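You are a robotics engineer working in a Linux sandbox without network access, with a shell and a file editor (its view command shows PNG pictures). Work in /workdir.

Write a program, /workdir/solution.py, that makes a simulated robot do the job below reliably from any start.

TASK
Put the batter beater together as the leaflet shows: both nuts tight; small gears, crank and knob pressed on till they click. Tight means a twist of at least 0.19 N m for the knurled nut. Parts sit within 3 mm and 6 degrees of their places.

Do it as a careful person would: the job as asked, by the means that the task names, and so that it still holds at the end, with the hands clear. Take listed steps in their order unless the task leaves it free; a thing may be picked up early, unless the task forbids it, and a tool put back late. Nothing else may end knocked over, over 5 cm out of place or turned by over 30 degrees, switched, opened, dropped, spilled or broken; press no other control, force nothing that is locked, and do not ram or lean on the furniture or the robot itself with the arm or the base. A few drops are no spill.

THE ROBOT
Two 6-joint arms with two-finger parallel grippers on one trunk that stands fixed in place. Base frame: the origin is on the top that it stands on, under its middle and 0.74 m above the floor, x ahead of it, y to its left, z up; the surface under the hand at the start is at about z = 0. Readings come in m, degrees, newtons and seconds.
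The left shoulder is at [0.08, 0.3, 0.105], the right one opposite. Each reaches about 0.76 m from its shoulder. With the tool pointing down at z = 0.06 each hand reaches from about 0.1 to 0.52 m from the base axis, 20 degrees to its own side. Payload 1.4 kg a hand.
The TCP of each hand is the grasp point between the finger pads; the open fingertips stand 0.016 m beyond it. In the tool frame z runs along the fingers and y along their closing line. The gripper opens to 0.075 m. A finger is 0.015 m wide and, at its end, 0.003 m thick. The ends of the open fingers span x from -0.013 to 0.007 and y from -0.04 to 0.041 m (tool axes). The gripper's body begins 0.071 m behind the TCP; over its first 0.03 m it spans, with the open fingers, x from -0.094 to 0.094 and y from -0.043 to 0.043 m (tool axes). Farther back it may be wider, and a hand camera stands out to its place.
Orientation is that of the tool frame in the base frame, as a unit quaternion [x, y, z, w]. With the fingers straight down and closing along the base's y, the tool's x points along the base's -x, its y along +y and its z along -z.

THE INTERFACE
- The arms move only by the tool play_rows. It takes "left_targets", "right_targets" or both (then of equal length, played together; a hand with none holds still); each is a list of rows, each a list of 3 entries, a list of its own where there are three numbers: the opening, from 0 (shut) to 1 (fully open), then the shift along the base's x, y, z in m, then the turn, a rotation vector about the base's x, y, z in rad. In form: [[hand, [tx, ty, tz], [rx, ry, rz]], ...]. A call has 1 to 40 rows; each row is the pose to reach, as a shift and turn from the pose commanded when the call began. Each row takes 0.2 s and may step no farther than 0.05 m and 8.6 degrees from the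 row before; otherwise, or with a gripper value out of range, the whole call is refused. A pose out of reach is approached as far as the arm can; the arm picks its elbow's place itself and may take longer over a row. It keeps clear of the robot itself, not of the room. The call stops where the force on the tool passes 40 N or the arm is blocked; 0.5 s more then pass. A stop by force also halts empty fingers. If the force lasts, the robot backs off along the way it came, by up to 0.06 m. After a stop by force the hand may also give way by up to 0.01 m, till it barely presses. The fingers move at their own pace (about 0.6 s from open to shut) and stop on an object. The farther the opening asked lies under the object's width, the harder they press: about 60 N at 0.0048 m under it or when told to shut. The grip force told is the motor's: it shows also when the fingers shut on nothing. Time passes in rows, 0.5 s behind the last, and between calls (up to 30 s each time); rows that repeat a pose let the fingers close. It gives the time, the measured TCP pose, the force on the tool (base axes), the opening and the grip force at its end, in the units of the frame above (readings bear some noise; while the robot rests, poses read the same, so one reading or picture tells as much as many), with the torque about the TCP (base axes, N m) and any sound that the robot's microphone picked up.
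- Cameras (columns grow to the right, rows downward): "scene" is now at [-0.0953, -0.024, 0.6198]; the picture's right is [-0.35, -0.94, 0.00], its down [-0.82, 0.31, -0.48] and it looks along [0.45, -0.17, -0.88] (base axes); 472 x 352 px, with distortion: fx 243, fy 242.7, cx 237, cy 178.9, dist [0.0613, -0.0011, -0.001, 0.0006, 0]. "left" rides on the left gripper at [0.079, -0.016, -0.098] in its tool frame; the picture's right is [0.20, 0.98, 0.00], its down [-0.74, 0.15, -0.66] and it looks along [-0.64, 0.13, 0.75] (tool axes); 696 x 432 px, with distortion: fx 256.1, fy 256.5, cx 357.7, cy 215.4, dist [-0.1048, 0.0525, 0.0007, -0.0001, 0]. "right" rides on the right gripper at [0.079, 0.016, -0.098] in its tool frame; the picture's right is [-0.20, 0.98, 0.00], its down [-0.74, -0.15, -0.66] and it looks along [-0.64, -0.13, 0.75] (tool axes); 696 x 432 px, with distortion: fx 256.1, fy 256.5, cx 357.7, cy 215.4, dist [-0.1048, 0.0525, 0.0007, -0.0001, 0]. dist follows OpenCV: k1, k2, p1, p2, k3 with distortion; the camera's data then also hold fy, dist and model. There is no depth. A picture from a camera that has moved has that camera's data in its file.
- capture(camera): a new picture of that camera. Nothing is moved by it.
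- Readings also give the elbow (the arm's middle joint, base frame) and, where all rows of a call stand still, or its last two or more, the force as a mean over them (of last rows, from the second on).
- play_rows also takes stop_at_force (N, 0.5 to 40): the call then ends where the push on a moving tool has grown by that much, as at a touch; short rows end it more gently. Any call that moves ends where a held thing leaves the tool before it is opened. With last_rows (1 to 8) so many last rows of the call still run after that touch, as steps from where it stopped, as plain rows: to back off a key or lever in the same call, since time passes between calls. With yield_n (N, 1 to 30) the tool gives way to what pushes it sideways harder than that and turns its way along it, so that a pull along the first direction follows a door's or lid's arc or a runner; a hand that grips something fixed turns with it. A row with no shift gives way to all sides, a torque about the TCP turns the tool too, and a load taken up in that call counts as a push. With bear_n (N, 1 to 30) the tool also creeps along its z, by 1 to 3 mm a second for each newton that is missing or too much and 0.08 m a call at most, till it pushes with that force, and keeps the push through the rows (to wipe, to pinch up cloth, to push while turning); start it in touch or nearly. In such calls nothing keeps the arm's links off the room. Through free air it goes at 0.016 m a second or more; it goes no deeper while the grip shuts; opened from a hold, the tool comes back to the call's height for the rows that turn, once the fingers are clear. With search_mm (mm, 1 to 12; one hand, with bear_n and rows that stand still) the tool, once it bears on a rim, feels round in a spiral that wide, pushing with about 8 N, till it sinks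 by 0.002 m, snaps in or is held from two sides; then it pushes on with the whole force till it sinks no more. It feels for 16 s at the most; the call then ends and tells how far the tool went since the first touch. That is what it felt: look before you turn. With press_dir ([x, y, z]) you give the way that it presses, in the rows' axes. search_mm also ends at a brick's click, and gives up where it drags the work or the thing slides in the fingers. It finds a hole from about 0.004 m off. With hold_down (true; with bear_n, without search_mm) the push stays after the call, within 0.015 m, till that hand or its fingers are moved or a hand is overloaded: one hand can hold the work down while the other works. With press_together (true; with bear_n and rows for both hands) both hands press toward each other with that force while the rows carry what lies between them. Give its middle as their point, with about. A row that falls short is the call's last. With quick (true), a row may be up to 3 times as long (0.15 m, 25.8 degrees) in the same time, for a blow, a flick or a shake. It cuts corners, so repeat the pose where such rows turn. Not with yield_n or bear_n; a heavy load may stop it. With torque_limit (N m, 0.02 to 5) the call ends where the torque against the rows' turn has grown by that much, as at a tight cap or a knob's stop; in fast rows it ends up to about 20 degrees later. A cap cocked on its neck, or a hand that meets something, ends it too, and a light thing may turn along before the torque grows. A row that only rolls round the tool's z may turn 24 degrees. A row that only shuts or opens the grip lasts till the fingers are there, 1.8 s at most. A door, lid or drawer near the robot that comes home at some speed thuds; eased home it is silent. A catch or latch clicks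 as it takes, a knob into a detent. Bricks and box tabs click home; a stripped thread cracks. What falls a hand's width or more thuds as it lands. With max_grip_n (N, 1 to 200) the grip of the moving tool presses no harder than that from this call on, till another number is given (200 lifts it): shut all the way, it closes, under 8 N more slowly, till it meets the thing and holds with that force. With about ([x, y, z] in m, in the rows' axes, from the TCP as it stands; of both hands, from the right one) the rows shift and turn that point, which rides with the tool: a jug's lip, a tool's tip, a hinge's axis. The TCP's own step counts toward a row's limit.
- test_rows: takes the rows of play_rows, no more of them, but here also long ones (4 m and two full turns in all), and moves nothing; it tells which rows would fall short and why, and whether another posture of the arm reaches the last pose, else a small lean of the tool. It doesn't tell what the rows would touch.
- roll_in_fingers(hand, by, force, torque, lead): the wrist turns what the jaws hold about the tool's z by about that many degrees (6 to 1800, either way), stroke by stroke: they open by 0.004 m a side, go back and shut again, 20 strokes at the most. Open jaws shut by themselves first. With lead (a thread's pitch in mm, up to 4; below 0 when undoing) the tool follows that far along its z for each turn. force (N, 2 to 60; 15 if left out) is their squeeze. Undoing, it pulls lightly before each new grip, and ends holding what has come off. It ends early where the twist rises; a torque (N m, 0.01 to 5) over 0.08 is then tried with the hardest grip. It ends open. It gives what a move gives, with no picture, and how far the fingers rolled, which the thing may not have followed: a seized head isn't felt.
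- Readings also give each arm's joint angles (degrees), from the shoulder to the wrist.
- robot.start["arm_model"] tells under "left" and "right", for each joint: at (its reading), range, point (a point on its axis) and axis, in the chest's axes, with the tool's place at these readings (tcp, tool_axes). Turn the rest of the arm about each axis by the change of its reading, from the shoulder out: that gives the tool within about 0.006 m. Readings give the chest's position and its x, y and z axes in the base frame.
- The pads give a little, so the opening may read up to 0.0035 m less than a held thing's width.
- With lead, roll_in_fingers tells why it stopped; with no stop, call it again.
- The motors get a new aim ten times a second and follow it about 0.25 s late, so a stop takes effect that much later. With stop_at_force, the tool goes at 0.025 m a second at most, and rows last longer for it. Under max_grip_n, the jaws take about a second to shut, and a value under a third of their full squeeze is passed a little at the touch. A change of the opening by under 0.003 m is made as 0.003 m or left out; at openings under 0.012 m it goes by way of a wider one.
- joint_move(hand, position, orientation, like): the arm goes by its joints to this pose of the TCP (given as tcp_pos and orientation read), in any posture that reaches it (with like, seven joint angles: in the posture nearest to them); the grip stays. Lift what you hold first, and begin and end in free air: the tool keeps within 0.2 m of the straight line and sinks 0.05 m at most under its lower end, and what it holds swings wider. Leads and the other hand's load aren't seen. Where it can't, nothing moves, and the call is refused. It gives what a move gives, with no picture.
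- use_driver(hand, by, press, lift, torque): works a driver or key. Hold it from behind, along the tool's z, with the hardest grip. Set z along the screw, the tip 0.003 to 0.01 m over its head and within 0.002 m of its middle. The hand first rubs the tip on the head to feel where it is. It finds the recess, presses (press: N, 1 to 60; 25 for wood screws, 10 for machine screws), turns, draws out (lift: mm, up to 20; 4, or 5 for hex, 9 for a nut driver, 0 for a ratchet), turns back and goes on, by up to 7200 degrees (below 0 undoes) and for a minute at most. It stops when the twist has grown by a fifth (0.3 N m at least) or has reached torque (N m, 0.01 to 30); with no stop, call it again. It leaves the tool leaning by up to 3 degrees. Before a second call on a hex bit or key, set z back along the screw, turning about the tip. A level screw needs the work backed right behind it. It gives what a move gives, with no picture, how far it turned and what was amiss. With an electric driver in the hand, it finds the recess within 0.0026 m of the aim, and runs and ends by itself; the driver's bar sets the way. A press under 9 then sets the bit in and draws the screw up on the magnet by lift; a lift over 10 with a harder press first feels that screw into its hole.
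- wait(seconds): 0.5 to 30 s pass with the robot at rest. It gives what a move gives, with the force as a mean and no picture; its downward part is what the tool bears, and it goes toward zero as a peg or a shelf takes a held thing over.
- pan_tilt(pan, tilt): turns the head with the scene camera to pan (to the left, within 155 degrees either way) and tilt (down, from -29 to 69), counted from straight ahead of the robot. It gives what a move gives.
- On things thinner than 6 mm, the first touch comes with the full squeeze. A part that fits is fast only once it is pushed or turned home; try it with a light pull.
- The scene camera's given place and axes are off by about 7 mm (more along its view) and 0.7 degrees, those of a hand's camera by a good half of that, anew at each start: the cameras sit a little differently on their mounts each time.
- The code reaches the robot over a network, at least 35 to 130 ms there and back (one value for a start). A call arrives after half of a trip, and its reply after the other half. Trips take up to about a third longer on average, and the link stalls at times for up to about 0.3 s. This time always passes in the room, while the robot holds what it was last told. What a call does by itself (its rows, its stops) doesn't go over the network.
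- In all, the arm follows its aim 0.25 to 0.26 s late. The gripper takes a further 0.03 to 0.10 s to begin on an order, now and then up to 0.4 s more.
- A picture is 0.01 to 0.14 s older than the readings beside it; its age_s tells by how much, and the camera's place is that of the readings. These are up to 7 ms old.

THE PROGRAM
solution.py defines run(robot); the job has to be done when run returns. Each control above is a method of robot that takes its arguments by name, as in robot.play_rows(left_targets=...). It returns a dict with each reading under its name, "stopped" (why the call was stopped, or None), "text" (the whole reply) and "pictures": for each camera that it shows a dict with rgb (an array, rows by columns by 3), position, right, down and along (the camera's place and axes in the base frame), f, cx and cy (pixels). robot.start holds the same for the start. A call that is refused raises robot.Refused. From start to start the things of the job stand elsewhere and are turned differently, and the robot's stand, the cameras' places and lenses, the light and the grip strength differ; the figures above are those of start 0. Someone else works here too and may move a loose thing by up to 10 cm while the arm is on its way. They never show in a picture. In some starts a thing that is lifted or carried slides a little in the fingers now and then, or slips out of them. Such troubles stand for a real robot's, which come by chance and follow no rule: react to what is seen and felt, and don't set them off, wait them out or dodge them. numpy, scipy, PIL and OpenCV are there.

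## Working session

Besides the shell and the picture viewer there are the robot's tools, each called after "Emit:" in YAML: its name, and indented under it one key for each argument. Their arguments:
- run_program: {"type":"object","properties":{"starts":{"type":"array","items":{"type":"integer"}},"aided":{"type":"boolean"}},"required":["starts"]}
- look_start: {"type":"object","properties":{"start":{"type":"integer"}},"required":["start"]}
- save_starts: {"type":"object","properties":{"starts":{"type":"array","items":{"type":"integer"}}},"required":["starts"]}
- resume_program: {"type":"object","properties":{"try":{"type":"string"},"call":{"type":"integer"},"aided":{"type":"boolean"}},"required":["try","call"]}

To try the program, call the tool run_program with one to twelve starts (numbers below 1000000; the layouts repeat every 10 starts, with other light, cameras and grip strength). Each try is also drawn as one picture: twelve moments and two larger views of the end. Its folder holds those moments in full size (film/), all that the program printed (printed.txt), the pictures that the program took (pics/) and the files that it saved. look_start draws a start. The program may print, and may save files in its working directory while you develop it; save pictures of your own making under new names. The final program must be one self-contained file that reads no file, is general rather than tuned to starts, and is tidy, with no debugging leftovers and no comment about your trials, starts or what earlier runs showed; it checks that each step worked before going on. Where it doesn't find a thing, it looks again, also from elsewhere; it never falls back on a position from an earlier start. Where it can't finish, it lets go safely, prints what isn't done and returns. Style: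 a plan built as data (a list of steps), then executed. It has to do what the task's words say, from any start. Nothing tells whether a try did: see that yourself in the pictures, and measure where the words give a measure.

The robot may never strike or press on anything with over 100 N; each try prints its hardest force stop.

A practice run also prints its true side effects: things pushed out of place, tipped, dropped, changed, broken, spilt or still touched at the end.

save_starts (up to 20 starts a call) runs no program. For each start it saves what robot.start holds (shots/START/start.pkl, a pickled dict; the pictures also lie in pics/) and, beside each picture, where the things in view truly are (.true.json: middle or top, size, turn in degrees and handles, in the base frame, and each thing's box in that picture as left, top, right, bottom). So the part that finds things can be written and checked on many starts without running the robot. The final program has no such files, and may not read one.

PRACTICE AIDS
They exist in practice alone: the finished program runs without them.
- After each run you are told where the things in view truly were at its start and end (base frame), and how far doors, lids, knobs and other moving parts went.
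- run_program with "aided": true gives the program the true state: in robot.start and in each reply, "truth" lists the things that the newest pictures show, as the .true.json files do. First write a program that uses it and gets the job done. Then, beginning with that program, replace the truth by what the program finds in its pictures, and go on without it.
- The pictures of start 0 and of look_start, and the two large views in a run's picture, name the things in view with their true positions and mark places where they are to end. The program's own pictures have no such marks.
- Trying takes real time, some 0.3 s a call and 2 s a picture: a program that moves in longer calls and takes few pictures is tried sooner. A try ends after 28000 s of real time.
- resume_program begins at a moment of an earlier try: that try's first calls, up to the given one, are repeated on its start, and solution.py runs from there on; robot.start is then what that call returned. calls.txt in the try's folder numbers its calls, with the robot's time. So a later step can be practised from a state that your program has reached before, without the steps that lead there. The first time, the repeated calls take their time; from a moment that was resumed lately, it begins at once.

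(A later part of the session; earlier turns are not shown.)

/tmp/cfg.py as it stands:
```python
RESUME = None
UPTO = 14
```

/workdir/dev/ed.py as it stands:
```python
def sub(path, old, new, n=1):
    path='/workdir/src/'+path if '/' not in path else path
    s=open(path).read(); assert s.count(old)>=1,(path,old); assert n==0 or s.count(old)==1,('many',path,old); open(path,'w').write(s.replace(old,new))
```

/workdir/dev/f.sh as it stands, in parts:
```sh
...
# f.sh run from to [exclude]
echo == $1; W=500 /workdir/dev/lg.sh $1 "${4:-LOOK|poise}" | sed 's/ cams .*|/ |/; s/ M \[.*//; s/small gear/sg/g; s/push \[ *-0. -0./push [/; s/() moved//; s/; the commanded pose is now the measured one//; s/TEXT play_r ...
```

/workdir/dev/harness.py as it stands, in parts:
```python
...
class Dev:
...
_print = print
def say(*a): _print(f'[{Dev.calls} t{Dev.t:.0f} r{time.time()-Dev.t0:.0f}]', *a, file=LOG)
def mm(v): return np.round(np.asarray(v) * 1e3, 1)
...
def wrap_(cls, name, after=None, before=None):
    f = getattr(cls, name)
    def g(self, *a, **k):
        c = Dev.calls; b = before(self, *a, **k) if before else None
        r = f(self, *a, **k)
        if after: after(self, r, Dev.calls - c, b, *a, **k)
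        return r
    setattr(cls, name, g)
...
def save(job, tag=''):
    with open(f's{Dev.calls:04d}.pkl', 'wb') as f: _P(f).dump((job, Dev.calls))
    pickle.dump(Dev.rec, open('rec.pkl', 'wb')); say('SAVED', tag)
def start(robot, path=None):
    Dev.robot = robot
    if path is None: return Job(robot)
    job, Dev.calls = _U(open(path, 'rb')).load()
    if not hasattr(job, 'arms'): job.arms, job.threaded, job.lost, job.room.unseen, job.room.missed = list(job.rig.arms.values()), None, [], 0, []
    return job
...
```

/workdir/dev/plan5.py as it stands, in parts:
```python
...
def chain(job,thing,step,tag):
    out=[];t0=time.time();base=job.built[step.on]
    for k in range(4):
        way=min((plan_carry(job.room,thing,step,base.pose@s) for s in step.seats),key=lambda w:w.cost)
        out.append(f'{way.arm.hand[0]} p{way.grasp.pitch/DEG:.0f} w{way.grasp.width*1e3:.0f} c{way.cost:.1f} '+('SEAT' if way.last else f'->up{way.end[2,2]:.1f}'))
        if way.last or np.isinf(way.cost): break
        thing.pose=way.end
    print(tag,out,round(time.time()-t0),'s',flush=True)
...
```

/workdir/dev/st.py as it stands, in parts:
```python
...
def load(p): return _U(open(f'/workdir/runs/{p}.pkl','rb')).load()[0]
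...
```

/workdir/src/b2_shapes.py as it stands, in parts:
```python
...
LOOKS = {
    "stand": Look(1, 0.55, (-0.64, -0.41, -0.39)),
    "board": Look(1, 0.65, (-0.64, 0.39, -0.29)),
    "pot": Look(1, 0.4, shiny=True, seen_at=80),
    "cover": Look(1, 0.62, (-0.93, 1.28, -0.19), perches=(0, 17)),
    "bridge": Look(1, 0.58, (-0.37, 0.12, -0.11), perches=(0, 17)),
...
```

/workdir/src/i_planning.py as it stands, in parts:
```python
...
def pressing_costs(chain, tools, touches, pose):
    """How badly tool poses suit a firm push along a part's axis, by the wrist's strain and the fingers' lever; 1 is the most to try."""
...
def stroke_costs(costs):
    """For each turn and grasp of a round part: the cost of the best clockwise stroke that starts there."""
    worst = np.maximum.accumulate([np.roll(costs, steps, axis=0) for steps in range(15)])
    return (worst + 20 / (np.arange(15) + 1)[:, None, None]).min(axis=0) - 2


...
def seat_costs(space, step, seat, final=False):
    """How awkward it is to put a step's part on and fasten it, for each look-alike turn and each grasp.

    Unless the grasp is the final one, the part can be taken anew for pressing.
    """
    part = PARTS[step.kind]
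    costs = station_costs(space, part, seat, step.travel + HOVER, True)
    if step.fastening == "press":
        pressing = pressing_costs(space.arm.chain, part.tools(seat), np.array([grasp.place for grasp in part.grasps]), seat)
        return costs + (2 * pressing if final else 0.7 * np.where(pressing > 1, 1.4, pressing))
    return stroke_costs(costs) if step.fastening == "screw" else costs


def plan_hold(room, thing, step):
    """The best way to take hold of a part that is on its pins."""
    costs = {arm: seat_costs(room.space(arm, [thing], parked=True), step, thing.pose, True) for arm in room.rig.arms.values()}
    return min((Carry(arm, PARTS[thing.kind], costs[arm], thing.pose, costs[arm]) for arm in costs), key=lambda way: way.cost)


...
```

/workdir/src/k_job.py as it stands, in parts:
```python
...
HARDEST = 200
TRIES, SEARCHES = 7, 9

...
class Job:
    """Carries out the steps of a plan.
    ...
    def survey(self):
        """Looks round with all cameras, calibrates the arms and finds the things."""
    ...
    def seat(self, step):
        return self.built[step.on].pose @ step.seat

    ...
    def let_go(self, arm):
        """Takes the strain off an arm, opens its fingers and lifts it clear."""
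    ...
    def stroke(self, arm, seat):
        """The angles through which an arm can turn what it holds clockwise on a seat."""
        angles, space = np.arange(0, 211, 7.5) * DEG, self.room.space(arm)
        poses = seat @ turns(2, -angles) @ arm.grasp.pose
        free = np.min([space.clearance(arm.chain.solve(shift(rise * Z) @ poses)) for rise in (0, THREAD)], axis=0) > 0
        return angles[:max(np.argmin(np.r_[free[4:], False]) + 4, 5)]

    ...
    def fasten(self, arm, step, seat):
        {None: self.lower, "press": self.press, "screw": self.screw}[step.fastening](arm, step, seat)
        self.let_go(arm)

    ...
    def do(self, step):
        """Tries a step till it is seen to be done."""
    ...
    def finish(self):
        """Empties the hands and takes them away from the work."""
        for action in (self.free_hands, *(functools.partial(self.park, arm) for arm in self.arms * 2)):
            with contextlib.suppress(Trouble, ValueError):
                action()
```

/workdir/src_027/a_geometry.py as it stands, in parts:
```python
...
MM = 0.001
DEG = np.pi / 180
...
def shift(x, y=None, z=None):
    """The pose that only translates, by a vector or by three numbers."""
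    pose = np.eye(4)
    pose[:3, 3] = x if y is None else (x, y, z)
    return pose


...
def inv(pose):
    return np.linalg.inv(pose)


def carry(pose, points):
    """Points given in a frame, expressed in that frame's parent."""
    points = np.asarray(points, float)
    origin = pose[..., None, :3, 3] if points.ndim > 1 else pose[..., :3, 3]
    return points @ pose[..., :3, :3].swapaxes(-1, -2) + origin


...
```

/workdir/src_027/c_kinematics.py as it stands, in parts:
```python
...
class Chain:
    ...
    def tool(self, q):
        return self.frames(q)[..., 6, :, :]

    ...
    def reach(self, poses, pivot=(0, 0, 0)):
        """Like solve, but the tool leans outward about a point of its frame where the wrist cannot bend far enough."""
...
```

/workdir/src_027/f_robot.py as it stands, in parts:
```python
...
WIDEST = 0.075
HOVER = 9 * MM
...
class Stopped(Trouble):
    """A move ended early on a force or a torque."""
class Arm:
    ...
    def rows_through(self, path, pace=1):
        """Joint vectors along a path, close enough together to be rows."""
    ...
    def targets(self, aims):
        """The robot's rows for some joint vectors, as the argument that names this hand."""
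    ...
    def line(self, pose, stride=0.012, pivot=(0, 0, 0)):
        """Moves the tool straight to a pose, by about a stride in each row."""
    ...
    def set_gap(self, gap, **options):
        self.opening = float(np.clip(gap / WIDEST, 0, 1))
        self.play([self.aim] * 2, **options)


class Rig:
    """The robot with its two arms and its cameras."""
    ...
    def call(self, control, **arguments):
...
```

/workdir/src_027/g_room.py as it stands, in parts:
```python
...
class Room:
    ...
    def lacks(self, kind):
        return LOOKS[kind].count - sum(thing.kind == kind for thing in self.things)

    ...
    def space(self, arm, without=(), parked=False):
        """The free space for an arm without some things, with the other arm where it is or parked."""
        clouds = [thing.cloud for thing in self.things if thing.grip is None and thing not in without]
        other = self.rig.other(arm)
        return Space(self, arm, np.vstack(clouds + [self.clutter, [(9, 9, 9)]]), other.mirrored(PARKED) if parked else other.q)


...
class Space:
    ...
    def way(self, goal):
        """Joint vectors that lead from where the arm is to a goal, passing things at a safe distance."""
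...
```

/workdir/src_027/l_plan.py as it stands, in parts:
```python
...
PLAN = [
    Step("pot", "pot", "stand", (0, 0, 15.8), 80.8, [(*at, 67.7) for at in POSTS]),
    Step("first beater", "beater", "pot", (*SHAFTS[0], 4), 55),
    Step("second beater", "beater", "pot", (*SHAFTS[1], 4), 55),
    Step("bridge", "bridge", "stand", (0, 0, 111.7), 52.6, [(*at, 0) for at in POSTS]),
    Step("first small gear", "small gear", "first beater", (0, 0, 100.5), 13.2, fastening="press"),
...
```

```bash
cd /workdir && dev/py - <<'EOF'
from ed import sub
sub('k_job.py','''        angles, space = np.arange(0, 211, 7.5) * DEG, self.room.space(arm)
''','''        angles, space = np.arange(0, 211, 7.5) * DEG, self.room.space(arm, parked=True)
''')
sub('k_job.py','''        if step.fastening == "press":
            arm.line(shift(1 * MM * Z) @ seat @ inv(arm.load.grip), 5 * MM, carry(arm.load.grip, step.holes[0]))
            if pressing_costs(arm.chain, arm.tool, arm.grasp.place, seat) > 1:
                self.let_go(arm)
                return False
        self.fasten(arm, step, seat)
        return True
''','''        if step.fastening == "press":
            arm.line(shift(1 * MM * Z) @ seat @ inv(arm.load.grip), 5 * MM, carry(arm.load.grip, step.holes[0]))
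            suits = pressing_costs(arm.chain, arm.tool, arm.grasp.place, seat) <= 1
        else:
            suits = not step.fastening or self.stroke(arm, seat)[-1] > 65 * DEG and arm.grasp.cost < 3
        if suits:
            self.fasten(arm, step, seat)
        else:
            self.let_go(arm)
        return suits
''')
sub('i_planning.py','''    return stroke_costs(costs) if step.fastening == "screw" else costs
''','''    if step.fastening == "screw":
        return stroke_costs(costs) if final else np.minimum(stroke_costs(costs), costs + 1.8)
    return costs
''')
sub('i_planning.py','the part can be taken anew for pressing.','the part can be taken anew for fastening.')
EOF
sed -i 's/ and arm.grasp.cost < 3$//' src/k_job.py
cat > dev/ex18.py <<'EOF'
SEARCHES = 24
_thread = Job.thread
def thread(self, arm, step):
    if Dev.drops.pop(step.name, None):
        thing = arm.load
        goal = arm.chain.reach(shift((step.travel + 1.5 * HOVER) * Z) @ self.seat(step) @ inv(thing.grip))
        path = self.room.space(arm).way(goal)
        if path is not None:
            aims = arm.rows_through(path); aims = aims[:min(Dev.rng.integers(2, 7), max(2, len(aims) // 2))]
            rows = arm.targets(aims); wider = min(1, (max(arm.grasp.span, arm.gap) + 10 * MM) / WIDEST)
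            for row in rows[arm.hand + '_targets'][-2:]: row[0] = wider
            self.rig.call('play_rows', **rows); arm.aim, arm.opening = aims[-1], wider
            say('DROP', step.name, 'at', mm(arm.tool[:3, 3]))
            arm.set_gap(0)
            raise Stopped('staged drop')
    return _thread(self, arm, step)
Job.thread = thread
wrap_(Job, 'look_for', lambda s, r, n, b, kinds, *a: say('  TRUTH', [(t['name'], mm(t['centre']).astype(int).tolist(), t.get('tilt')) for t in Dev.seen.values() if any(k.split()[-1] == t['name'].split()[-1] for k in kinds)]), lambda s, *a: setattr(Dev, 'seen', {}))
_call2 = Rig.call
def call2(self, control, **a):
    if time.time() - Dev.t0 > 4700: raise RuntimeError('out of time')
    r = _call2(self, control, **a)
    for t in r.get('truth') or []:
        if 'centre' in t and hasattr(Dev, 'seen'): Dev.seen[(t['name'], *np.round(np.array(t['centre']) * 100))] = t
    return r
Rig.call = call2
def run(robot):
    job = start(robot, RESUME)
    Dev.rng = np.random.default_rng(int(robot.start['pictures']['scene']['rgb'].sum()))
    odds = {'pot': .25, 'beater': .25, 'bridge': .35, 'small gear': .45, 'drive gear': .5, 'sleeve': .35, 'cover': .4, 'nut': .45, 'crank': .7, 'knob': .8}
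    Dev.drops = {step.name: Dev.rng.random() < odds[step.kind] for step in PLAN}
    say('PLANNED', [k for k, v in Dev.drops.items() if v])
    try:
        job.survey(); save(job, 'survey'); say('lacks', [k for k in LOOKS if job.room.lacks(k)])
        for step in PLAN[:UPTO]:
            if step.name not in job.built: job.do(step); save(job, step.name)
        _print('all done')
        job.finish()
    except Exception:
        say(traceback.format_exc()); save(job); _print('failed', step.name)
EOF
sed -i 's/^TRIES, SEARCHES = 7, 9/TRIES, SEARCHES = 7, 9/' src/k_job.py; dev/py dev/plan5.py 027_start20 10 2>&1 | tail -5; dev/mk.sh ex18 14; grep -n "suits" src/k_job.py
```

```text
nut up1.0 yaw0.5 ['r p20 w24 c2.5 SEAT'] 2 s
nut up0.0 yaw0.5 ['l p90 w24 c5.2 SEAT'] 11 s
nut up0.0 yaw2.5 ['l p70 w24 c3.6 SEAT'] 1 s
nut up-1.0 yaw0.5 ['l p-130 w24 c8.6 ->up0.0', 'l p70 w24 c3.7 SEAT'] 13 s
nut on post ['l p-110 w24 c6.9 ->up0.0', 'l p70 w24 c3.6 SEAT'] 13 s
292:        """Takes up the part for a step in a grasp that suits its seat, putting it down in between if need be."""
446:        """Fetches a step's part and puts it on its pins; fastens it too if the grasp suits that, and tells whether it did."""
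452:            suits = pressing_costs(arm.chain, arm.tool, arm.grasp.place, seat) <= 1
454:            suits = not step.fastening or self.stroke(arm, seat)[-1] > 65 * DEG
455:        if suits:
459:        return suits
```

Emit:
run_program:
  starts: [31,37,30,32,34,35,36,39]
  aided: true

```text
start 31: the program ran to its end; ended at 1978 s after 1071 calls; force stops 0; side effects: none; picture: runs/028_start31/film.png
truly, at the start (base frame, m): beater stand middle [0.319, -0.069, 0.082], turned -88.0 degrees; beating pot middle [0.271, 0.236, 0.043], turned -119.0 degrees; gear bridge middle [0.432, 0.155, 0.029], turned -90.0 degrees; drive gear middle [0.488, -0.143, 0.023], turned -82.0 degrees; gear cover middle [0.508, 0.155, 0.021], turned -90.0 degrees; wire beater middle [0.359, -0.479, 0.057], turned -35.0 degrees; spacer sleeve middle [0.496, -0.01, 0.011], turned -13.0 degrees; wire beater middle [0.49, -0.48, 0.057], turned -90.0 degrees; spacer sleeve middle [0.461, -0.022, 0.011], turned 178.0 degrees; crank arm middle [0.299, -0.283, 0.017], turned 18.0 degrees; crank knob middle [0.273, -0.392, 0.02], turned 3.0 degrees; small gear middle [0.193, -0.224, 0.009], turned 82.0 degrees; knurled nut middle [0.431, -0.487, 0.006], turned 161.0 degrees; small gear middle [0.154, -0.032, 0.009], turned -40.0 degrees; knurled nut middle [0.202, -0.364, 0.006], turned 43.0 degrees; short divider middle [0.288, -0.602, 0.051], turned 0.0 degrees
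truly, at the end (base frame, m): beater stand middle [0.319, -0.069, 0.082], turned -88.0 degrees; beating pot middle [0.319, -0.069, 0.059], turned -88.0 degrees; gear bridge middle [0.319, -0.069, 0.123], turned -88.0 degrees; drive gear middle [0.319, -0.069, 0.142], turned -52.0 degrees; gear cover middle [0.32, -0.069, 0.144], turned -88.0 degrees; wire beater middle [0.318, -0.036, 0.077], turned 34.0 degrees; wire beater middle [0.321, -0.101, 0.077], turned -46.0 degrees; crank arm middle [0.299, -0.283, 0.017], turned 18.0 degrees; crank knob middle [0.273, -0.392, 0.02], turned 3.0 degrees; knurled nut middle [0.316, 0.023, 0.154], turned -122.0 degrees; short divider middle [0.288, -0.602, 0.051], turned 0.0 degrees; short divider middle [0.288, -0.644, 0.051], turned 0.0 degrees; short divider middle [0.288, -0.686, 0.051], turned 0.0 degrees; beater parts board middle [0.373, -0.318, 0.018], turned -90.0 degrees; divider rack middle [0.323, -0.665, 0.017], turned -90.0 degrees; short divider middle [0.288, -0.728, 0.051], turned 0.0 degrees
failed second nut

start 37: the program ran to its end; ended at 2197 s after 1181 calls; force stops 0; side effects: none; picture: runs/028_start37/film.png
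truly, at the start (base frame, m): beater stand middle [0.324, 0.128, 0.082], turned -88.0 degrees; beating pot middle [0.279, 0.458, 0.043], turned -62.0 degrees; gear bridge middle [0.432, 0.355, 0.029], turned -90.0 degrees; drive gear middle [0.145, 0.042, 0.023], turned 47.0 degrees; gear cover middle [0.508, 0.355, 0.021], turned -90.0 degrees; wire beater middle [0.457, -0.03, 0.065], turned -117.0 degrees; spacer sleeve middle [0.469, -0.214, 0.019], turned -16.0 degrees; wire beater middle [0.301, -0.145, 0.065], turned 110.0 degrees; spacer sleeve middle [0.178, -0.24, 0.011], turned 51.0 degrees; crank arm middle [0.139, 0.127, 0.009], turned 154.0 degrees; crank knob middle [0.295, -0.229, 0.017], turned -118.0 degrees; small gear middle [0.219, 0.025, 0.009], turned -66.0 degrees; knurled nut middle [0.434, 0.216, 0.006], turned 7.0 degrees; small gear middle [0.414, -0.272, 0.009], turned -120.0 degrees; knurled nut middle [0.123, -0.117, 0.006], turned -168.0 degrees; plate rest middle [0.47, 0.355, 0.009], turned -90.0 degrees
truly, at the end (base frame, m): beater stand middle [0.324, 0.128, 0.082], turned -88.0 degrees; beating pot middle [0.324, 0.128, 0.059], turned -88.0 degrees; gear bridge middle [0.324, 0.128, 0.123], turned 92.0 degrees; drive gear middle [0.324, 0.128, 0.142], turned 55.0 degrees; gear cover middle [0.323, 0.127, 0.144], turned 92.0 degrees; wire beater middle [0.323, 0.16, 0.077], turned -93.0 degrees; wire beater middle [0.325, 0.095, 0.077], turned 142.0 degrees; crank arm middle [0.139, 0.127, 0.009], turned 154.0 degrees; crank knob middle [0.296, -0.229, 0.017], turned -117.0 degrees; knurled nut middle [0.495, 0.243, 0.006], turned -24.0 degrees; knurled nut middle [0.321, 0.22, 0.154], turned -115.0 degrees; short divider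 middle [0.288, -0.444, 0.051], turned 0.0 degrees; short divider middle [0.288, -0.486, 0.051], turned 0.0 degrees; short divider middle [0.288, -0.402, 0.051], turned 0.0 degrees; short divider middle [0.288, -0.528, 0.051], turned 0.0 degrees; divider rack middle [0.323, -0.465, 0.017], turned -90.0 degrees
failed second nut

start 30: the program ran to its end; ended at 1373 s after 719 calls; force stops 0; side effects: bb pot is still touched; picture: runs/028_start30/film.png
truly, at the start (base frame, m): beater stand middle [0.264, -0.14, 0.082], turned -18.0 degrees; beating pot middle [0.246, 0.104, 0.043], turned -92.0 degrees; gear bridge middle [0.432, 0.105, 0.029], turned -90.0 degrees; drive gear middle [0.395, -0.526, 0.023], turned -6.0 degrees; gear cover middle [0.508, 0.105, 0.021], turned -90.0 degrees; wire beater middle [0.314, -0.292, 0.065], turned 141.0 degrees; spacer sleeve middle [0.175, -0.394, 0.011], turned -179.0 degrees; wire beater middle [0.491, -0.085, 0.057], turned 42.0 degrees; spacer sleeve middle [0.242, -0.447, 0.019], turned 54.0 degrees; crank arm middle [0.282, -0.569, 0.009], turned 34.0 degrees; crank knob middle [0.503, -0.505, 0.012], turned -98.0 degrees; small gear middle [0.36, 0.044, 0.009], turned 173.0 degrees; knurled nut middle [0.417, -0.375, 0.014], turned -174.0 degrees; small gear middle [0.189, -0.276, 0.009], turned 15.0 degrees; knurled nut middle [0.545, -0.412, 0.006], turned -141.0 degrees; short divider middle [0.288, -0.652, 0.051], turned 0.0 degrees
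truly, at the end (base frame, m): beater stand middle [0.264, -0.14, 0.082], turned -18.0 degrees; beating pot middle [0.263, -0.141, 0.059], turned -18.0 degrees; gear bridge middle [0.432, 0.105, 0.029], turned -90.0 degrees; drive gear middle [0.395, -0.526, 0.023], turned -6.0 degrees; gear cover middle [0.508, 0.105, 0.021], turned -90.0 degrees; wire beater middle [0.233, -0.131, 0.077], turned -158.0 degrees; spacer sleeve middle [0.175, -0.394, 0.011], turned -179.0 degrees; wire beater middle [0.487, 0.076, 0.036], turned -49.0 degrees; spacer sleeve middle [0.242, -0.445, 0.019], turned 54.0 degrees; crank arm middle [0.282, -0.569, 0.009], turned 34.0 degrees; crank knob middle [0.503, -0.505, 0.012], turned -98.0 degrees; small gear middle [0.36, 0.044, 0.009], turned 173.0 degrees; knurled nut middle [0.417, -0.373, 0.014], turned -174.0 degrees; small gear middle [0.189, -0.276, 0.009], turned 15.0 degrees; knurled nut middle [0.545, -0.412, 0.006], turned -141.0 degrees; plate rest middle [0.47, 0.105, 0.009], turned -90.0 degrees
failed second beater

start 32: the program ran to its end; ended at 1114 s after 553 calls; force stops 0; side effects: bb beater0 is still touched; picture: runs/028_start32/film.png
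truly, at the start (base frame, m): beater stand middle [0.309, -0.079, 0.082], turned -90.0 degrees; beating pot middle [0.246, 0.171, 0.043], turned -11.0 degrees; gear bridge middle [0.432, 0.105, 0.029], turned -90.0 degrees; drive gear middle [0.441, -0.222, 0.023], turned -166.0 degrees; gear cover middle [0.508, 0.105, 0.021], turned -90.0 degrees; wire beater middle [0.449, -0.139, 0.057], turned -89.0 degrees; spacer sleeve middle [0.293, -0.525, 0.011], turned 84.0 degrees; wire beater middle [0.457, -0.058, 0.057], turned -38.0 degrees; spacer sleeve middle [0.43, -0.474, 0.019], turned -136.0 degrees; crank arm middle [0.355, -0.443, 0.017], turned 124.0 degrees; crank knob middle [0.246, -0.444, 0.02], turned 147.0 degrees; small gear middle [0.387, -0.298, 0.017], turned 93.0 degrees; knurled nut middle [0.186, -0.017, 0.006], turned 168.0 degrees; small gear middle [0.538, -0.465, 0.009], turned 103.0 degrees; knurled nut middle [0.157, -0.315, 0.006], turned 172.0 degrees; short divider middle [0.288, -0.652, 0.051], turned 0.0 degrees
truly, at the end (base frame, m): beater stand middle [0.309, -0.079, 0.082], turned -90.0 degrees; beating pot middle [0.31, -0.079, 0.059], turned -90.0 degrees; gear bridge middle [0.432, 0.105, 0.029], turned -90.0 degrees; drive gear middle [0.441, -0.222, 0.023], turned -166.0 degrees; gear cover middle [0.508, 0.105, 0.021], turned -90.0 degrees; wire beater middle [0.39, -0.147, 0.036], turned -79.0 degrees; spacer sleeve middle [0.293, -0.525, 0.011], turned 84.0 degrees; wire beater middle [0.311, -0.112, 0.077], turned -39.0 degrees; spacer sleeve middle [0.43, -0.474, 0.019], turned -136.0 degrees; crank arm middle [0.355, -0.443, 0.017], turned 124.0 degrees; crank knob middle [0.246, -0.444, 0.02], turned 147.0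 degrees; small gear middle [0.387, -0.298, 0.017], turned 93.0 degrees; knurled nut middle [0.186, -0.017, 0.006], turned 168.0 degrees; small gear middle [0.538, -0.465, 0.009], turned 103.0 degrees; knurled nut middle [0.157, -0.315, 0.006], turned 172.0 degrees; leaflet middle [0.642, -0.15, 0.133], turned -90.0 degrees
failed second beater

start 34: the program ran to its end; ended at 745 s after 380 calls; force stops 0; side effects: none; picture: runs/028_start34/film.png
truly, at the start (base frame, m): beater stand middle [0.199, 0.12, 0.082], turned 174.0 degrees; beating pot middle [0.26, 0.44, 0.043], turned -102.0 degrees; gear bridge middle [0.328, 0.252, 0.012], turned 177.0 degrees; drive gear middle [0.42, -0.234, 0.028], turned -175.0 degrees; gear cover middle [0.508, 0.355, 0.021], turned -90.0 degrees; wire beater middle [0.592, -0.194, 0.057], turned -84.0 degrees; spacer sleeve middle [0.129, -0.02, 0.011], turned 79.0 degrees; wire beater middle [0.487, 0.095, 0.057], turned -156.0 degrees; spacer sleeve middle [0.481, -0.209, 0.019], turned 131.0 degrees; crank arm middle [0.284, -0.166, 0.017], turned -60.0 degrees; crank knob middle [0.416, 0.022, 0.012], turned 115.0 degrees; small gear middle [0.17, -0.32, 0.009], turned 105.0 degrees; knurled nut middle [0.487, 0.026, 0.006], turned -28.0 degrees; small gear middle [0.502, -0.118, 0.017], turned 147.0 degrees; knurled nut middle [0.079, -0.035, 0.006], turned 53.0 degrees; plate rest middle [0.47, 0.355, 0.009], turned -90.0 degrees
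truly, at the end (base frame, m): beater stand middle [0.199, 0.12, 0.082], turned 174.0 degrees; beating pot middle [0.198, 0.12, 0.059], turned 174.0 degrees; gear bridge middle [0.328, 0.252, 0.012], turned 177.0 degrees; drive gear middle [0.421, -0.237, 0.028], turned -174.0 degrees; gear cover middle [0.508, 0.355, 0.021], turned -90.0 degrees; wire beater middle [0.23, 0.117, 0.077], turned -25.0 degrees; spacer sleeve middle [0.129, -0.02, 0.011], turned 79.0 degrees; wire beater middle [0.364, 0.011, 0.017], turned 133.0 degrees; spacer sleeve middle [0.481, -0.21, 0.019], turned 132.0 degrees; crank arm middle [0.284, -0.171, 0.017], turned -60.0 degrees; crank knob middle [0.412, 0.019, 0.012], turned 135.0 degrees; knurled nut middle [0.487, 0.026, 0.006], turned -28.0 degrees; small gear middle [0.501, -0.119, 0.017], turned 148.0 degrees; knurled nut middle [0.079, -0.035, 0.006], turned 53.0 degrees; short divider middle [0.288, -0.486, 0.051], turned 0.0 degrees; short divider middle [0.288, -0.444, 0.051], turned 0.0 degrees
failed second beater

start 35: the program ran to its end; ended at 1231 s after 620 calls; force stops 0; side effects: none; picture: runs/028_start35/film.png
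truly, at the start (base frame, m): beater stand middle [0.216, -0.121, 0.082], turned -2.0 degrees; beating pot middle [0.261, 0.251, 0.043], turned -72.0 degrees; gear bridge middle [0.307, 0.04, 0.012], turned -11.0 degrees; drive gear middle [0.426, -0.222, 0.031], turned 80.0 degrees; gear cover middle [0.478, 0.176, 0.021], turned -86.0 degrees; wire beater middle [0.236, -0.463, 0.057], turned 85.0 degrees; spacer sleeve middle [0.236, -0.385, 0.019], turned -79.0 degrees; wire beater middle [0.621, -0.355, 0.015], turned 28.0 degrees; spacer sleeve middle [0.426, -0.159, 0.011], turned 132.0 degrees; crank arm middle [0.503, -0.052, 0.009], turned 50.0 degrees; crank knob middle [0.492, -0.238, 0.019], turned 40.0 degrees; small gear middle [0.374, -0.127, 0.009], turned 24.0 degrees; knurled nut middle [0.364, -0.227, 0.014], turned -72.0 degrees; small gear middle [0.509, -0.177, 0.009], turned 73.0 degrees; knurled nut middle [0.443, -0.421, 0.014], turned -60.0 degrees; beater parts board middle [0.373, -0.318, 0.018], turned -90.0 degrees
truly, at the end (base frame, m): beater stand middle [0.216, -0.121, 0.082], turned -2.0 degrees; beating pot middle [0.216, -0.121, 0.059], turned 179.0 degrees; gear bridge middle [0.215, -0.122, 0.141], turned -1.0 degrees; drive gear middle [0.426, -0.222, 0.031], turned 80.0 degrees; gear cover middle [0.478, 0.176, 0.021], turned -86.0 degrees; wire beater middle [0.184, -0.12, 0.077], turned -91.0 degrees; spacer sleeve middle [0.211, -0.384, 0.008], turned -90.0 degrees; wire beater middle [0.243, -0.112, 0.077], turned -160.0 degrees; spacer sleeve middle [0.426, -0.159, 0.011], turned 132.0 degrees; crank arm middle [0.503, -0.052, 0.009], turned 50.0 degrees; crank knob middle [0.492, -0.238, 0.019], turned 40.0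 degrees; small gear middle [0.374, -0.127, 0.009], turned 24.0 degrees; knurled nut middle [0.364, -0.227, 0.014], turned -72.0 degrees; small gear middle [0.509, -0.177, 0.009], turned 73.0 degrees; knurled nut middle [0.443, -0.421, 0.014], turned -60.0 degrees; beater parts board middle [0.373, -0.318, 0.018], turned -90.0 degrees
failed bridge

start 36: the program ran to its end; ended at 2178 s after 1279 calls; force stops 0; side effects: none; picture: runs/028_start36/film.png
truly, at the start (base frame, m): beater stand middle [0.268, -0.064, 0.082], turned 70.0 degrees; beating pot middle [0.253, 0.203, 0.043], turned -99.0 degrees; gear bridge middle [0.43, 0.157, 0.028], turned 90.0 degrees; drive gear middle [0.438, -0.18, 0.023], turned -29.0 degrees; gear cover middle [0.496, 0.081, 0.021], turned -94.0 degrees; wire beater middle [0.465, -0.577, 0.015], turned -169.0 degrees; spacer sleeve middle [0.256, -0.489, 0.008], turned 5.0 degrees; wire beater middle [0.399, -0.335, 0.065], turned 38.0 degrees; spacer sleeve middle [0.521, -0.155, 0.011], turned -165.0 degrees; crank arm middle [0.466, -0.107, 0.009], turned 163.0 degrees; crank knob middle [0.483, -0.444, 0.02], turned 5.0 degrees; small gear middle [0.38, -0.275, 0.017], turned 157.0 degrees; knurled nut middle [0.488, -0.382, 0.014], turned -179.0 degrees; knurled nut middle [0.274, -0.554, 0.006], turned -132.0 degrees; beater parts board middle [0.373, -0.368, 0.018], turned -90.0 degrees; plate rest middle [0.458, 0.083, 0.009], turned -94.0 degrees
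truly, at the end (base frame, m): beater stand middle [0.268, -0.064, 0.082], turned 70.0 degrees; beating pot middle [0.268, -0.064, 0.059], turned -110.0 degrees; gear bridge middle [0.268, -0.064, 0.123], turned 70.0 degrees; drive gear middle [0.438, -0.18, 0.023], turned -29.0 degrees; gear cover middle [0.499, 0.078, 0.021], turned -95.0 degrees; wire beater middle [0.257, -0.095, 0.077], turned -139.0 degrees; spacer sleeve middle [0.256, -0.489, 0.008], turned 5.0 degrees; wire beater middle [0.279, -0.034, 0.077], turned 77.0 degrees; spacer sleeve middle [0.521, -0.155, 0.011], turned -165.0 degrees; crank arm middle [0.466, -0.107, 0.009], turned 163.0 degrees; crank knob middle [0.483, -0.444, 0.02], turned 5.0 degrees; small gear middle [0.279, -0.034, 0.13], turned -117.0 degrees; knurled nut middle [0.488, -0.382, 0.014], turned -179.0 degrees; small gear middle [0.138, -0.004, 0.01], turned -147.0 degrees; knurled nut middle [0.274, -0.554, 0.006], turned -132.0 degrees; short divider middle [0.288, -0.652, 0.051], turned 0.0 degrees
failed second small gear

start 39: the program ran to its end; ended at 708 s after 352 calls; force stops 0; side effects: none; picture: runs/028_start39/film.png
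truly, at the start (base frame, m): beater stand middle [0.322, 0.138, 0.082], turned -93.0 degrees; beating pot middle [0.247, 0.387, 0.043], turned 19.0 degrees; gear bridge middle [0.432, 0.355, 0.029], turned -90.0 degrees; drive gear middle [0.146, 0.117, 0.023], turned 90.0 degrees; gear cover middle [0.508, 0.355, 0.021], turned -90.0 degrees; wire beater middle [0.099, 0.045, 0.057], turned -109.0 degrees; spacer sleeve middle [0.439, 0.076, 0.011], turned 23.0 degrees; wire beater middle [0.24, -0.16, 0.065], turned -12.0 degrees; spacer sleeve middle [0.34, -0.166, 0.019], turned 63.0 degrees; crank arm middle [0.143, -0.112, 0.009], turned 150.0 degrees; crank knob middle [0.503, -0.126, 0.02], turned 27.0 degrees; small gear middle [0.484, 0.137, 0.009], turned -18.0 degrees; knurled nut middle [0.399, -0.22, 0.014], turned -78.0 degrees; small gear middle [0.411, -0.159, 0.017], turned -80.0 degrees; knurled nut middle [0.207, 0.096, 0.006], turned 0.0 degrees; plate rest middle [0.47, 0.355, 0.009], turned -90.0 degrees
truly, at the end (base frame, m): beater stand middle [0.322, 0.138, 0.082], turned -93.0 degrees; beating pot middle [0.322, 0.138, 0.059], turned -92.0 degrees; gear bridge middle [0.32, 0.137, 0.139], turned 87.0 degrees; drive gear middle [0.146, 0.117, 0.023], turned 90.0 degrees; gear cover middle [0.508, 0.355, 0.021], turned -90.0 degrees; wire beater middle [0.338, 0.167, 0.077], turned -46.0 degrees; spacer sleeve middle [0.439, 0.076, 0.011], turned 23.0 degrees; wire beater middle [0.321, 0.106, 0.077], turned 14.0 degrees; spacer sleeve middle [0.34, -0.166, 0.019], turned 63.0 degrees; crank arm middle [0.143, -0.112, 0.009], turned 150.0 degrees; small gear middle [0.484, 0.137, 0.009], turned -18.0 degrees; knurled nut middle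 [0.399, -0.22, 0.014], turned -78.0 degrees; knurled nut middle [0.207, 0.096, 0.006], turned 0.0 degrees; beater parts board middle [0.378, -0.125, 0.018], turned -91.0 degrees; leaflet middle [0.642, 0.1, 0.133], turned -90.0 degrees; plate rest middle [0.47, 0.355, 0.009], turned -90.0 degrees
failed bridge
```

```bash
cd /workdir; for s in 30 31 32 34; do echo "== $s"; grep -E "PRINT|LOOKED|DROP|TRUTH|PLANNED|PUT DOWN|CHECK (first|second) beater" runs/028_start$s/log.txt | sed -E 's/ t[0-9]+ r[0-9]+//; s/np.float64//g; s/the commanded pose is now the measured one//; s/stand\[.*//' | cut -c1-230 | head -42; done
```

```text
== 30
[0] PLANNED ['second beater', 'bridge', 'first small gear', 'second small gear', 'drive gear', 'second sleeve', 'knob']
[129] CHECK first beater True [ 0.6 -0.5  0.3] [-0.  -0.5 -0. ] 
[144] DROP second beater at [394.7 -49.1 211.2]
[145] PRINT second beater: staged drop <put_on>thread
[211]   LOOKED 63 calls; lacks [] [('beater', [314.9, -259.0, 16.1], (-0.21))]
[211]   TRUTH [('wire beater', [233, -130, 77], 0), ('wire beater', [487, 76, 36], 98)]
[221] PRINT second beater: the beater is not where it was <put_on>fetch>take
[283]   LOOKED 62 calls; lacks [] [('beater', [506.5, -414.6, 15.5], (0.01))]
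[283]   TRUTH [('wire beater', [233, -130, 77], 0), ('wire beater', [487, 76, 36], 98)]
[295] PRINT second beater: the beater is not where it was <put_on>fetch>take
[353]   LOOKED 58 calls; lacks ['beater'] []
[353]   TRUTH [('wire beater', [233, -130, 77], 0), ('wire beater', [487, 76, 36], 98)]
[405]   LOOKED 52 calls; lacks ['beater'] []
[405]   TRUTH [('wire beater', [233, -130, 77], 0), ('wire beater', [487, 76, 36], 98)]
[459]   LOOKED 54 calls; lacks ['beater'] []
[459]   TRUTH [('wire beater', [233, -130, 77], 0), ('wire beater', [487, 76, 36], 98)]
[459] PRINT second beater: no beater was found <find_things
[500]   LOOKED 41 calls; lacks [] [('beater', [481.5, -333.4, 33.9], (-0.22))]
[500]   TRUTH [('wire beater', [233, -130, 77], 0), ('wire beater', [487, 76, 36], 98)]
[518] PRINT second beater: the beater is not where it was <put_on>fetch>take
[581]   LOOKED 63 calls; lacks ['beater'] []
[581]   TRUTH [('wire beater', [233, -130, 77], 0), ('wire beater', [487, 76, 36], 98)]
[642]   LOOKED 61 calls; lacks ['beater'] []
[642]   TRUTH [('wire beater', [233, -130, 77], 0), ('wire beater', [487, 76, 36], 98)]
[703]   LOOKED 61 calls; lacks [] [('beater', [296.2, -76.2, 18.9], (-0.22))]
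[703]   TRUTH [('wire beater', [233, -130, 77], 0), ('wire beater', [487, 76, 36], 98)]
[715] PRINT second beater: the fingers met something on their way to the beater <put_on>fetch>take
[719] PRINT second beater: the beater is not where it was <put_on>fetch>take>go_over
== 31
[0] PLANNED ['second small gear', 'first sleeve', 'second sleeve', 'second nut', 'crank', 'knob']
[76] PRINT pot: the right arm fell short <put_on>thread>thread>watch>go>move>play>play
[77] PUT DOWN [265.9 229.1   6.2] [  -0.     0.2 -118.6]
[176] CHECK first beater True [ 1.1 -0.6 -0. ] [-0.2 -0.5 -0. ] 
[219] CHECK second beater True [ 0.5 -0.  -0.7] [ 0.4  0.  -0. ] 
[309] DROP second small gear at [ 246.7 -172.4  148. ]
[310] PRINT second small gear: staged drop <put_on>thread
[375]   LOOKED 62 calls; lacks [] [('small gear', [211.2, -203.0, 11.2], (1.0))]
[375]   TRUTH [('drive gear', [488, -143, 23], 0), ('small gear', [217, -199, 9], 0), ('small gear', [318, -36, 130], 0)]
[464] DROP first sleeve at [453.6 -16.3 140.8]
[465] PRINT first sleeve: staged drop <put_on>thread
[533]   LOOKED 65 calls; lacks [] [('sleeve', [492.1, -13.7, 10.5], (1.0)), ('sleeve', [504.3, 25.2, 9.7], (0.01))]
[533]   TRUTH [('spacer sleeve', [496, -10, 11], 0), ('spacer sleeve', [509, 28, 8], 90)]
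[584] DROP second sleeve at [524.4   3.  217. ]
[585] PRINT second sleeve: staged drop <put_on>thread
[653]   LOOKED 65 calls; lacks [] [('sleeve', [525.1, 7.1, 9.1], (0.08))]
[653]   TRUTH [('spacer sleeve', [316, 23, 130], 0), ('spacer sleeve', [529, 10, 8], 90)]
[900] DROP second nut at [ 226.5 -331.2  111.6]
[901] PRINT second nut: staged drop <put_on>thread
[969]   LOOKED 65 calls; lacks [] [('nut', [517.4, -248.8, 11.5], (0.93))]
[969]   TRUTH [('knurled nut', [316, 23, 154], 0), ('knurled nut', [108, -291, 12], 90)]
[973] PRINT second nut: the nut is not where it was <put_on>fetch>take>go_over
[1036]   LOOKED 63 calls; lacks ['nut'] []
[1036]   TRUTH [('knurled nut', [316, 23, 154], 0), ('knurled nut', [108, -291, 12], 90)]
== 32
[0] PLANNED ['first beater', 'first small gear', 'drive gear', 'first nut', 'crank', 'knob']
[113] DROP first beater at [420.  -99.5 236.6]
[114] PRINT first beater: staged drop <put_on>thread
[180]   LOOKED 63 calls; lacks ['beater'] [('beater', [460.7, -59.9, 56.9], (1.0))]
[180]   TRUTH [('wire beater', [383, -146, 22], 88), ('wire beater', [457, -58, 57], 0)]
[218] CHECK first beater True [0.3 0.6 0.3] [0.2 0.1 0. ] 
[262]   LOOKED 44 calls; lacks [] [('beater', [233.4, -46.4, 16.2], (-0.21))]
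[262]   TRUTH [('wire beater', [383, -146, 22], 88), ('wire beater', [311, -112, 77], 0)]
[267] PRINT second beater: the beater is not where it was <put_on>fetch>take>go_over
[333]   LOOKED 66 calls; lacks [] [('beater', [451.3, -270.2, 24.4], (-0.27))]
[333]   TRUTH [('wire beater', [383, -146, 22], 88), ('wire beater', [311, -112, 77], 0)]
[345] PRINT second beater: the beater is not where it was <put_on>fetch>take
[409]   LOOKED 64 calls; lacks [] [('beater', [347.4, -613.3, 14.7], (-0.19))]
[409]   TRUTH [('wire beater', [383, -146, 22], 88), ('wire beater', [311, -112, 77], 0)]
[409] PRINT second beater: the beater is not where it was <put_on>fetch
[462]   LOOKED 53 calls; lacks ['beater'] []
[462]   TRUTH [('wire beater', [383, -146, 22], 88), ('wire beater', [311, -112, 77], 0)]
[514]   LOOKED 52 calls; lacks [] [('beater', [407.3, -149.7, 13.3], (-0.28))]
[514]   TRUTH [('wire beater', [383, -146, 22], 88), ('wire beater', [311, -112, 77], 0)]
[526] PRINT second beater: the fingers met something on their way to the beater <put_on>fetch>take
[537] PRINT second beater: the fingers met something on their way to the beater <put_on>fetch>take
[549] PRINT second beater: the fingers met something on their way to the beater <put_on>fetch>take
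[553] PRINT second beater: the beater is not where it was <put_on>fetch>take>go_over
== 34
[0] PLANNED ['first beater', 'second beater', 'first small gear', 'first nut', 'second nut', 'crank', 'knob']
[115] DROP first beater at [359.1  76.2 228.5]
[116] PRINT first beater: staged drop <put_on>thread
[180]   LOOKED 61 calls; lacks [] [('beater', [598.1, -171.9, 56.9], (1.0)), ('beater', [361.0, 64.7, 18.6], (-0.18))]
[180]   TRUTH [('wire beater', [592, -194, 57], 0), ('wire beater', [342, 65, 20], 91)]
[215] CHECK first beater True [-0.6  0.4  1. ] [-0.4  0.  -0. ] 
[228] PRINT second beater: the fingers met something on their way to the beater <put_on>fetch>take
[236] PRINT second beater: the right arm finds no way <put_on>fetch>take>go_over>go
[249] PRINT second beater: the fingers met something on their way to the beater <put_on>fetch>take
[264] PRINT second beater: the fingers met something on their way to the beater <put_on>fetch>take
[282] PRINT second beater: the fingers met something on their way to the beater <put_on>fetch>take
[302] PRINT second beater: the beater is not where it was <put_on>fetch>take
[366]   LOOKED 64 calls; lacks [] [('beater', [334.2, 66.5, 16.5], (-0.22))]
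[366]   TRUTH [('wire beater', [230, 117, 77], 0), ('wire beater', [289, 7, 56], 21), ('wire beater', [341, 55, 15], 103)]
[379] DROP second beater at [334.1  52.6 217.4]
[380] PRINT second beater: staged drop <put_on>thread
```

```bash
cd /workdir && for s in 35 36 37 39; do echo "== $s"; grep -E "PRINT|LOOKED|DROP|TRUTH|PLANNED|PUT DOWN|CHECK (first|second) beater" runs/028_start$s/log.txt | sed -E 's/ t[0-9]+ r[0-9]+//; s/np.float64//g; s/the commanded pose is now the measured one//; s/stand\[.*//' | cut -c1-230 | head -48; done
```

```text
== 35
[0] PLANNED ['first beater', 'second beater', 'second small gear', 'knob']
[111] DROP first beater at [ 270.9 -366.6  194.2]
[112] PRINT first beater: staged drop <put_on>thread
[180]   LOOKED 65 calls; lacks [] [('beater', [625.1, -360.3, 14.9], (-0.23)), ('beater', [249.3, -331.6, 22.5], (-0.14))]
[180]   TRUTH [('wire beater', [252, -350, 23], 103), ('wire beater', [621, -355, 15], 103)]
[193] PUT DOWN [298.3 184.5  29.9] [ 95.2 -45.8 -36.5]
[243] CHECK first beater True [0.1 0.4 0.4] [ 0.3 -0.6  0. ] 
[257] PUT DOWN [231.  100.1  29.9] [ 28.9 126.4 100.5]
[277] DROP second beater at [302.8 131.9  70.8]
[278] PRINT second beater: staged drop <put_on>thread
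[342]   LOOKED 61 calls; lacks [] [('beater', [300.9, 111.5, 15.1], (-0.22))]
[342]   TRUTH [('wire beater', [184, -120, 77], 0), ('wire beater', [295, 114, 15], 103)]
[381] CHECK second beater True [ 1.8 -2.4 -0.5] [-2.4 -0.3  0. ] 
[387] PRINT bridge: the bridge is not where it was <put_on>fetch>take>go_over
[451]   LOOKED 64 calls; lacks [] [('bridge', [386.8, 14.4, 14.5], (1.0))]
[451]   TRUTH [('gear bridge', [383, 18, 12], 0)]
[491] PRINT bridge: the bridge is not down on its seat <
[524] PRINT bridge: the bridge is not down on its seat <
[553] PRINT bridge: the bridge is not down on its seat <
[562] PRINT bridge: the bridge is not where it was <retake>take>go_over
[590] PRINT bridge: the bridge is not down on its seat <
[620] PRINT bridge: the bridge is not down on its seat <
== 36
[0] PLANNED ['pot', 'first small gear', 'second small gear', 'drive gear', 'first sleeve', 'second sleeve', 'first nut', 'second nut', 'crank', 'knob']
[74] DROP pot at [171.   99.8 242.3]
[75] PRINT pot: staged drop <put_on>thread
[144]   LOOKED 66 calls; lacks [] [('pot', [224.6, 156.7, 43.5], (1.0))]
[144]   TRUTH [('beating pot', [227, 158, 43], 0)]
[214] CHECK first beater True [ 0.1 -0.3  0.8] [-0.1 -0.   0. ] 
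[229] PUT DOWN [141.   40.1  29.9] [ 28.9 126.4 100.5]
[270] CHECK second beater True [-0.4 -0.6  0.3] [ 0.2 -0.1 -0. ] 
[317] DROP first small gear at [ 235.6 -369.9  109.1]
[318] PRINT first small gear: staged drop <put_on>thread
[387]   LOOKED 66 calls; lacks [] [('small gear', [371.9, -279.5, 17.0], (1.0)), ('small gear', [194.6, -398.1, 9.1], (1.0))]
[387]   TRUTH [('drive gear', [438, -180, 23], 0), ('small gear', [380, -275, 17], 0), ('small gear', [204, -396, 9], 0)]
[394] PRINT first small gear: the small gear is not where it was <put_on>fetch>take>go_over
[458]   LOOKED 64 calls; lacks [] [('small gear', [371.9, -279.5, 17.0], (1.0)), ('small gear', [201.1, -298.7, 8.8], (1.0))]
[458]   TRUTH [('drive gear', [438, -180, 23], 0), ('small gear', [380, -275, 17], 0), ('small gear', [209, -296, 9], 0)]
[512] DROP second small gear at [ 296.4 -240.8  166.6]
[513] PRINT second small gear: staged drop <put_on>thread
[579]   LOOKED 63 calls; lacks [] [('small gear', [338.0, -267.3, 19.6], (-0.46))]
[579]   TRUTH [('drive gear', [438, -180, 23], 0), ('small gear', [279, -34, 130], 0), ('small gear', [345, -263, 18], 117)]
[589] PUT DOWN [135.    9.2  11.9] [90.  0.  0.]
[606] PRINT second small gear: the small gear is not where it was <put_on>fetch>take
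[666]   LOOKED 60 calls; lacks ['small gear'] []
[666]   TRUTH [('drive gear', [438, -180, 23], 0), ('small gear', [279, -34, 130], 0), ('small gear', [138, -4, 10], 117)]
[729]   LOOKED 63 calls; lacks ['small gear'] []
[729]   TRUTH [('drive gear', [438, -180, 23], 0), ('small gear', [279, -34, 130], 0), ('small gear', [138, -4, 10], 117)]
[791]   LOOKED 62 calls; lacks ['small gear'] []
[791]   TRUTH [('drive gear', [438, -180, 23], 0), ('small gear', [279, -34, 130], 0), ('small gear', [138, -4, 10], 117)]
[791] PRINT second small gear: no small gear was found <find_things
[832]   LOOKED 41 calls; lacks ['small gear'] []
[832]   TRUTH [('drive gear', [438, -180, 23], 0), ('small gear', [279, -34, 130], 0), ('small gear', [138, -4, 10], 117)]
[872]   LOOKED 40 calls; lacks ['small gear'] []
[872]   TRUTH [('drive gear', [438, -180, 23], 0), ('small gear', [279, -34, 130], 0), ('small gear', [138, -4, 10], 117)]
[913]   LOOKED 41 calls; lacks ['small gear'] []
[913]   TRUTH [('drive gear', [438, -180, 23], 0), ('small gear', [279, -34, 130], 0), ('small gear', [138, -4, 10], 117)]
[913] PRINT second small gear: no small gear was found <find_things
[953]   LOOKED 40 calls; lacks ['small gear'] []
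[953]   TRUTH [('drive gear', [438, -180, 23], 0), ('small gear', [279, -34, 130], 0), ('small gear', [138, -4, 10], 117)]
[993]   LOOKED 40 calls; lacks ['small gear'] []
[993]   TRUTH [('drive gear', [438, -180, 23], 0), ('small gear', [279, -34, 130], 0), ('small gear', [138, -4, 10], 117)]
[1033]   LOOKED 40 calls; lacks ['small gear'] []
[1033]   TRUTH [('drive gear', [438, -180, 23], 0), ('small gear', [279, -34, 130], 0), ('small gear', [138, -4, 10], 117)]
[1033] PRINT second small gear: no small gear was found <find_things
[1075]   LOOKED 42 calls; lacks ['small gear'] []
[1075]   TRUTH [('drive gear', [438, -180, 23], 0), ('small gear', [279, -34, 130], 0), ('small gear', [138, -4, 10], 117)]
[1115]   LOOKED 40 calls; lacks ['small gear'] []
[1115]   TRUTH [('drive gear', [438, -180, 23], 0), ('small gear', [279, -34, 130], 0), ('small gear', [138, -4, 10], 117)]
[1157]   LOOKED 42 calls; lacks ['small gear'] []
[1157]   TRUTH [('drive gear', [438, -180, 23], 0), ('small gear', [279, -34, 130], 0), ('small gear', [138, -4, 10], 117)]
== 37
[0] PLANNED ['first beater', 'second beater', 'bridge', 'first small gear', 'second small gear', 'cover', 'second nut']
[106] DROP first beater at [ 330.9 -118.2  212.7]
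[107] PRINT first beater: staged drop <put_on>thread
[172]   LOOKED 62 calls; lacks [] [('beater', [459.7, -49.6, 64.8], (1.0)), ('beater', [299.6, -159.9, 64.7], (1.0))]
[172]   TRUTH [('wire beater', [457, -30, 65], 0), ('wire beater', [302, -146, 65], 0)]
[203] CHECK first beater True [ 0.5 -0.9  0.3] [-0.3 -0.  -0. ] 
[216] DROP second beater at [325.6 -99.8 206.7]
[217] PRINT second beater: staged drop <put_on>thread
[281]   LOOKED 61 calls; lacks [] [('beater', [299.5, -156.7, 65.9], (1.0))]
[281]   TRUTH [('wire beater', [324, 161, 77], 0), ('wire beater', [302, -144, 65], 0)]
[291] PRINT second beater: the beater is not where it was <put_on>fetch>lift>held
[357]   LOOKED 63 calls; lacks [] [('beater', [295.7, -163.7, 65.9], (1.0))]
[357]   TRUTH [('wire beater', [324, 161, 77], 0), ('wire beater', [299, -149, 65], 0)]
[386] CHECK second beater True [ 0.6 -0.1  0.6] [-0.1 -0.1 -0. ] 
[400] DROP bridge at [497.4 323.3 121.1]
[401] PRINT bridge: staged drop <put_on>thread
[467]   LOOKED 63 calls; lacks [] [('bridge', [455.1, 334.5, 31.4], (1.0))]
[467]   TRUTH [('gear bridge', [435, 355, 29], 0)]
[511] DROP first small gear at [229.1  27.  241.2]
[512] PRINT first small gear: staged drop <put_on>thread
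[577]   LOOKED 62 calls; lacks [] [('small gear', [405.2, -290.6, 9.1], (1.0)), ('small gear', [242.0, -8.5, 8.8], (1.0))]
[577]   TRUTH [('drive gear', [145, 42, 23], 0), ('small gear', [239, 2, 9], 0), ('small gear', [414, -272, 9], 0)]
[627] DROP second small gear at [ 428.5 -191.1  127.3]
[628] PRINT second small gear: staged drop <put_on>thread
[695]   LOOKED 64 calls; lacks [] [('small gear', [439.0, -191.4, 19.0], (1.0))]
[695]   TRUTH [('drive gear', [145, 42, 23], 0), ('small gear', [323, 160, 130], 0), ('small gear', [443, -171, 17], 0)]
[842] DROP cover at [529.2 305.4 126. ]
[843] PRINT cover: staged drop <put_on>thread
[910]   LOOKED 64 calls; lacks [] [('cover', [526.4, 335.7, 21.0], (1.0))]
[910]   TRUTH [('gear cover', [505, 357, 21], 0)]
[1113] DROP second nut at [506.3 210.5 149.6]
[1114] PRINT second nut: staged drop <put_on>thread
[1181]   LOOKED 64 calls; lacks [] [('nut', [509.7, 222.1, 7.0], (1.0))]
[1181]   TRUTH [('knurled nut', [495, 243, 6], 180), ('knurled nut', [321, 220, 154], 0)]
== 39
[0] PLANNED ['first small gear', 'drive gear', 'second sleeve', 'cover', 'crank']
[132] CHECK first beater True [-2.9 -0.4  1.4] [ 1.8 -0.  -0. ] 
[173] CHECK second beater True [ 0.7 -1.4  0.9] [-0.9 -0.6 -0. ] 
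[213] PRINT bridge: the bridge is not down on its seat <
[221] PRINT bridge: the bridge is not where it was <retake>take>go_over
[250] PRINT bridge: the bridge is not down on its seat <
[258] PRINT bridge: the bridge is not where it was <retake>take>go_over
[295] PRINT bridge: the bridge is not down on its seat <
[324] PRINT bridge: the bridge is not down on its seat <
[352] PRINT bridge: the bridge is not down on its seat <
```

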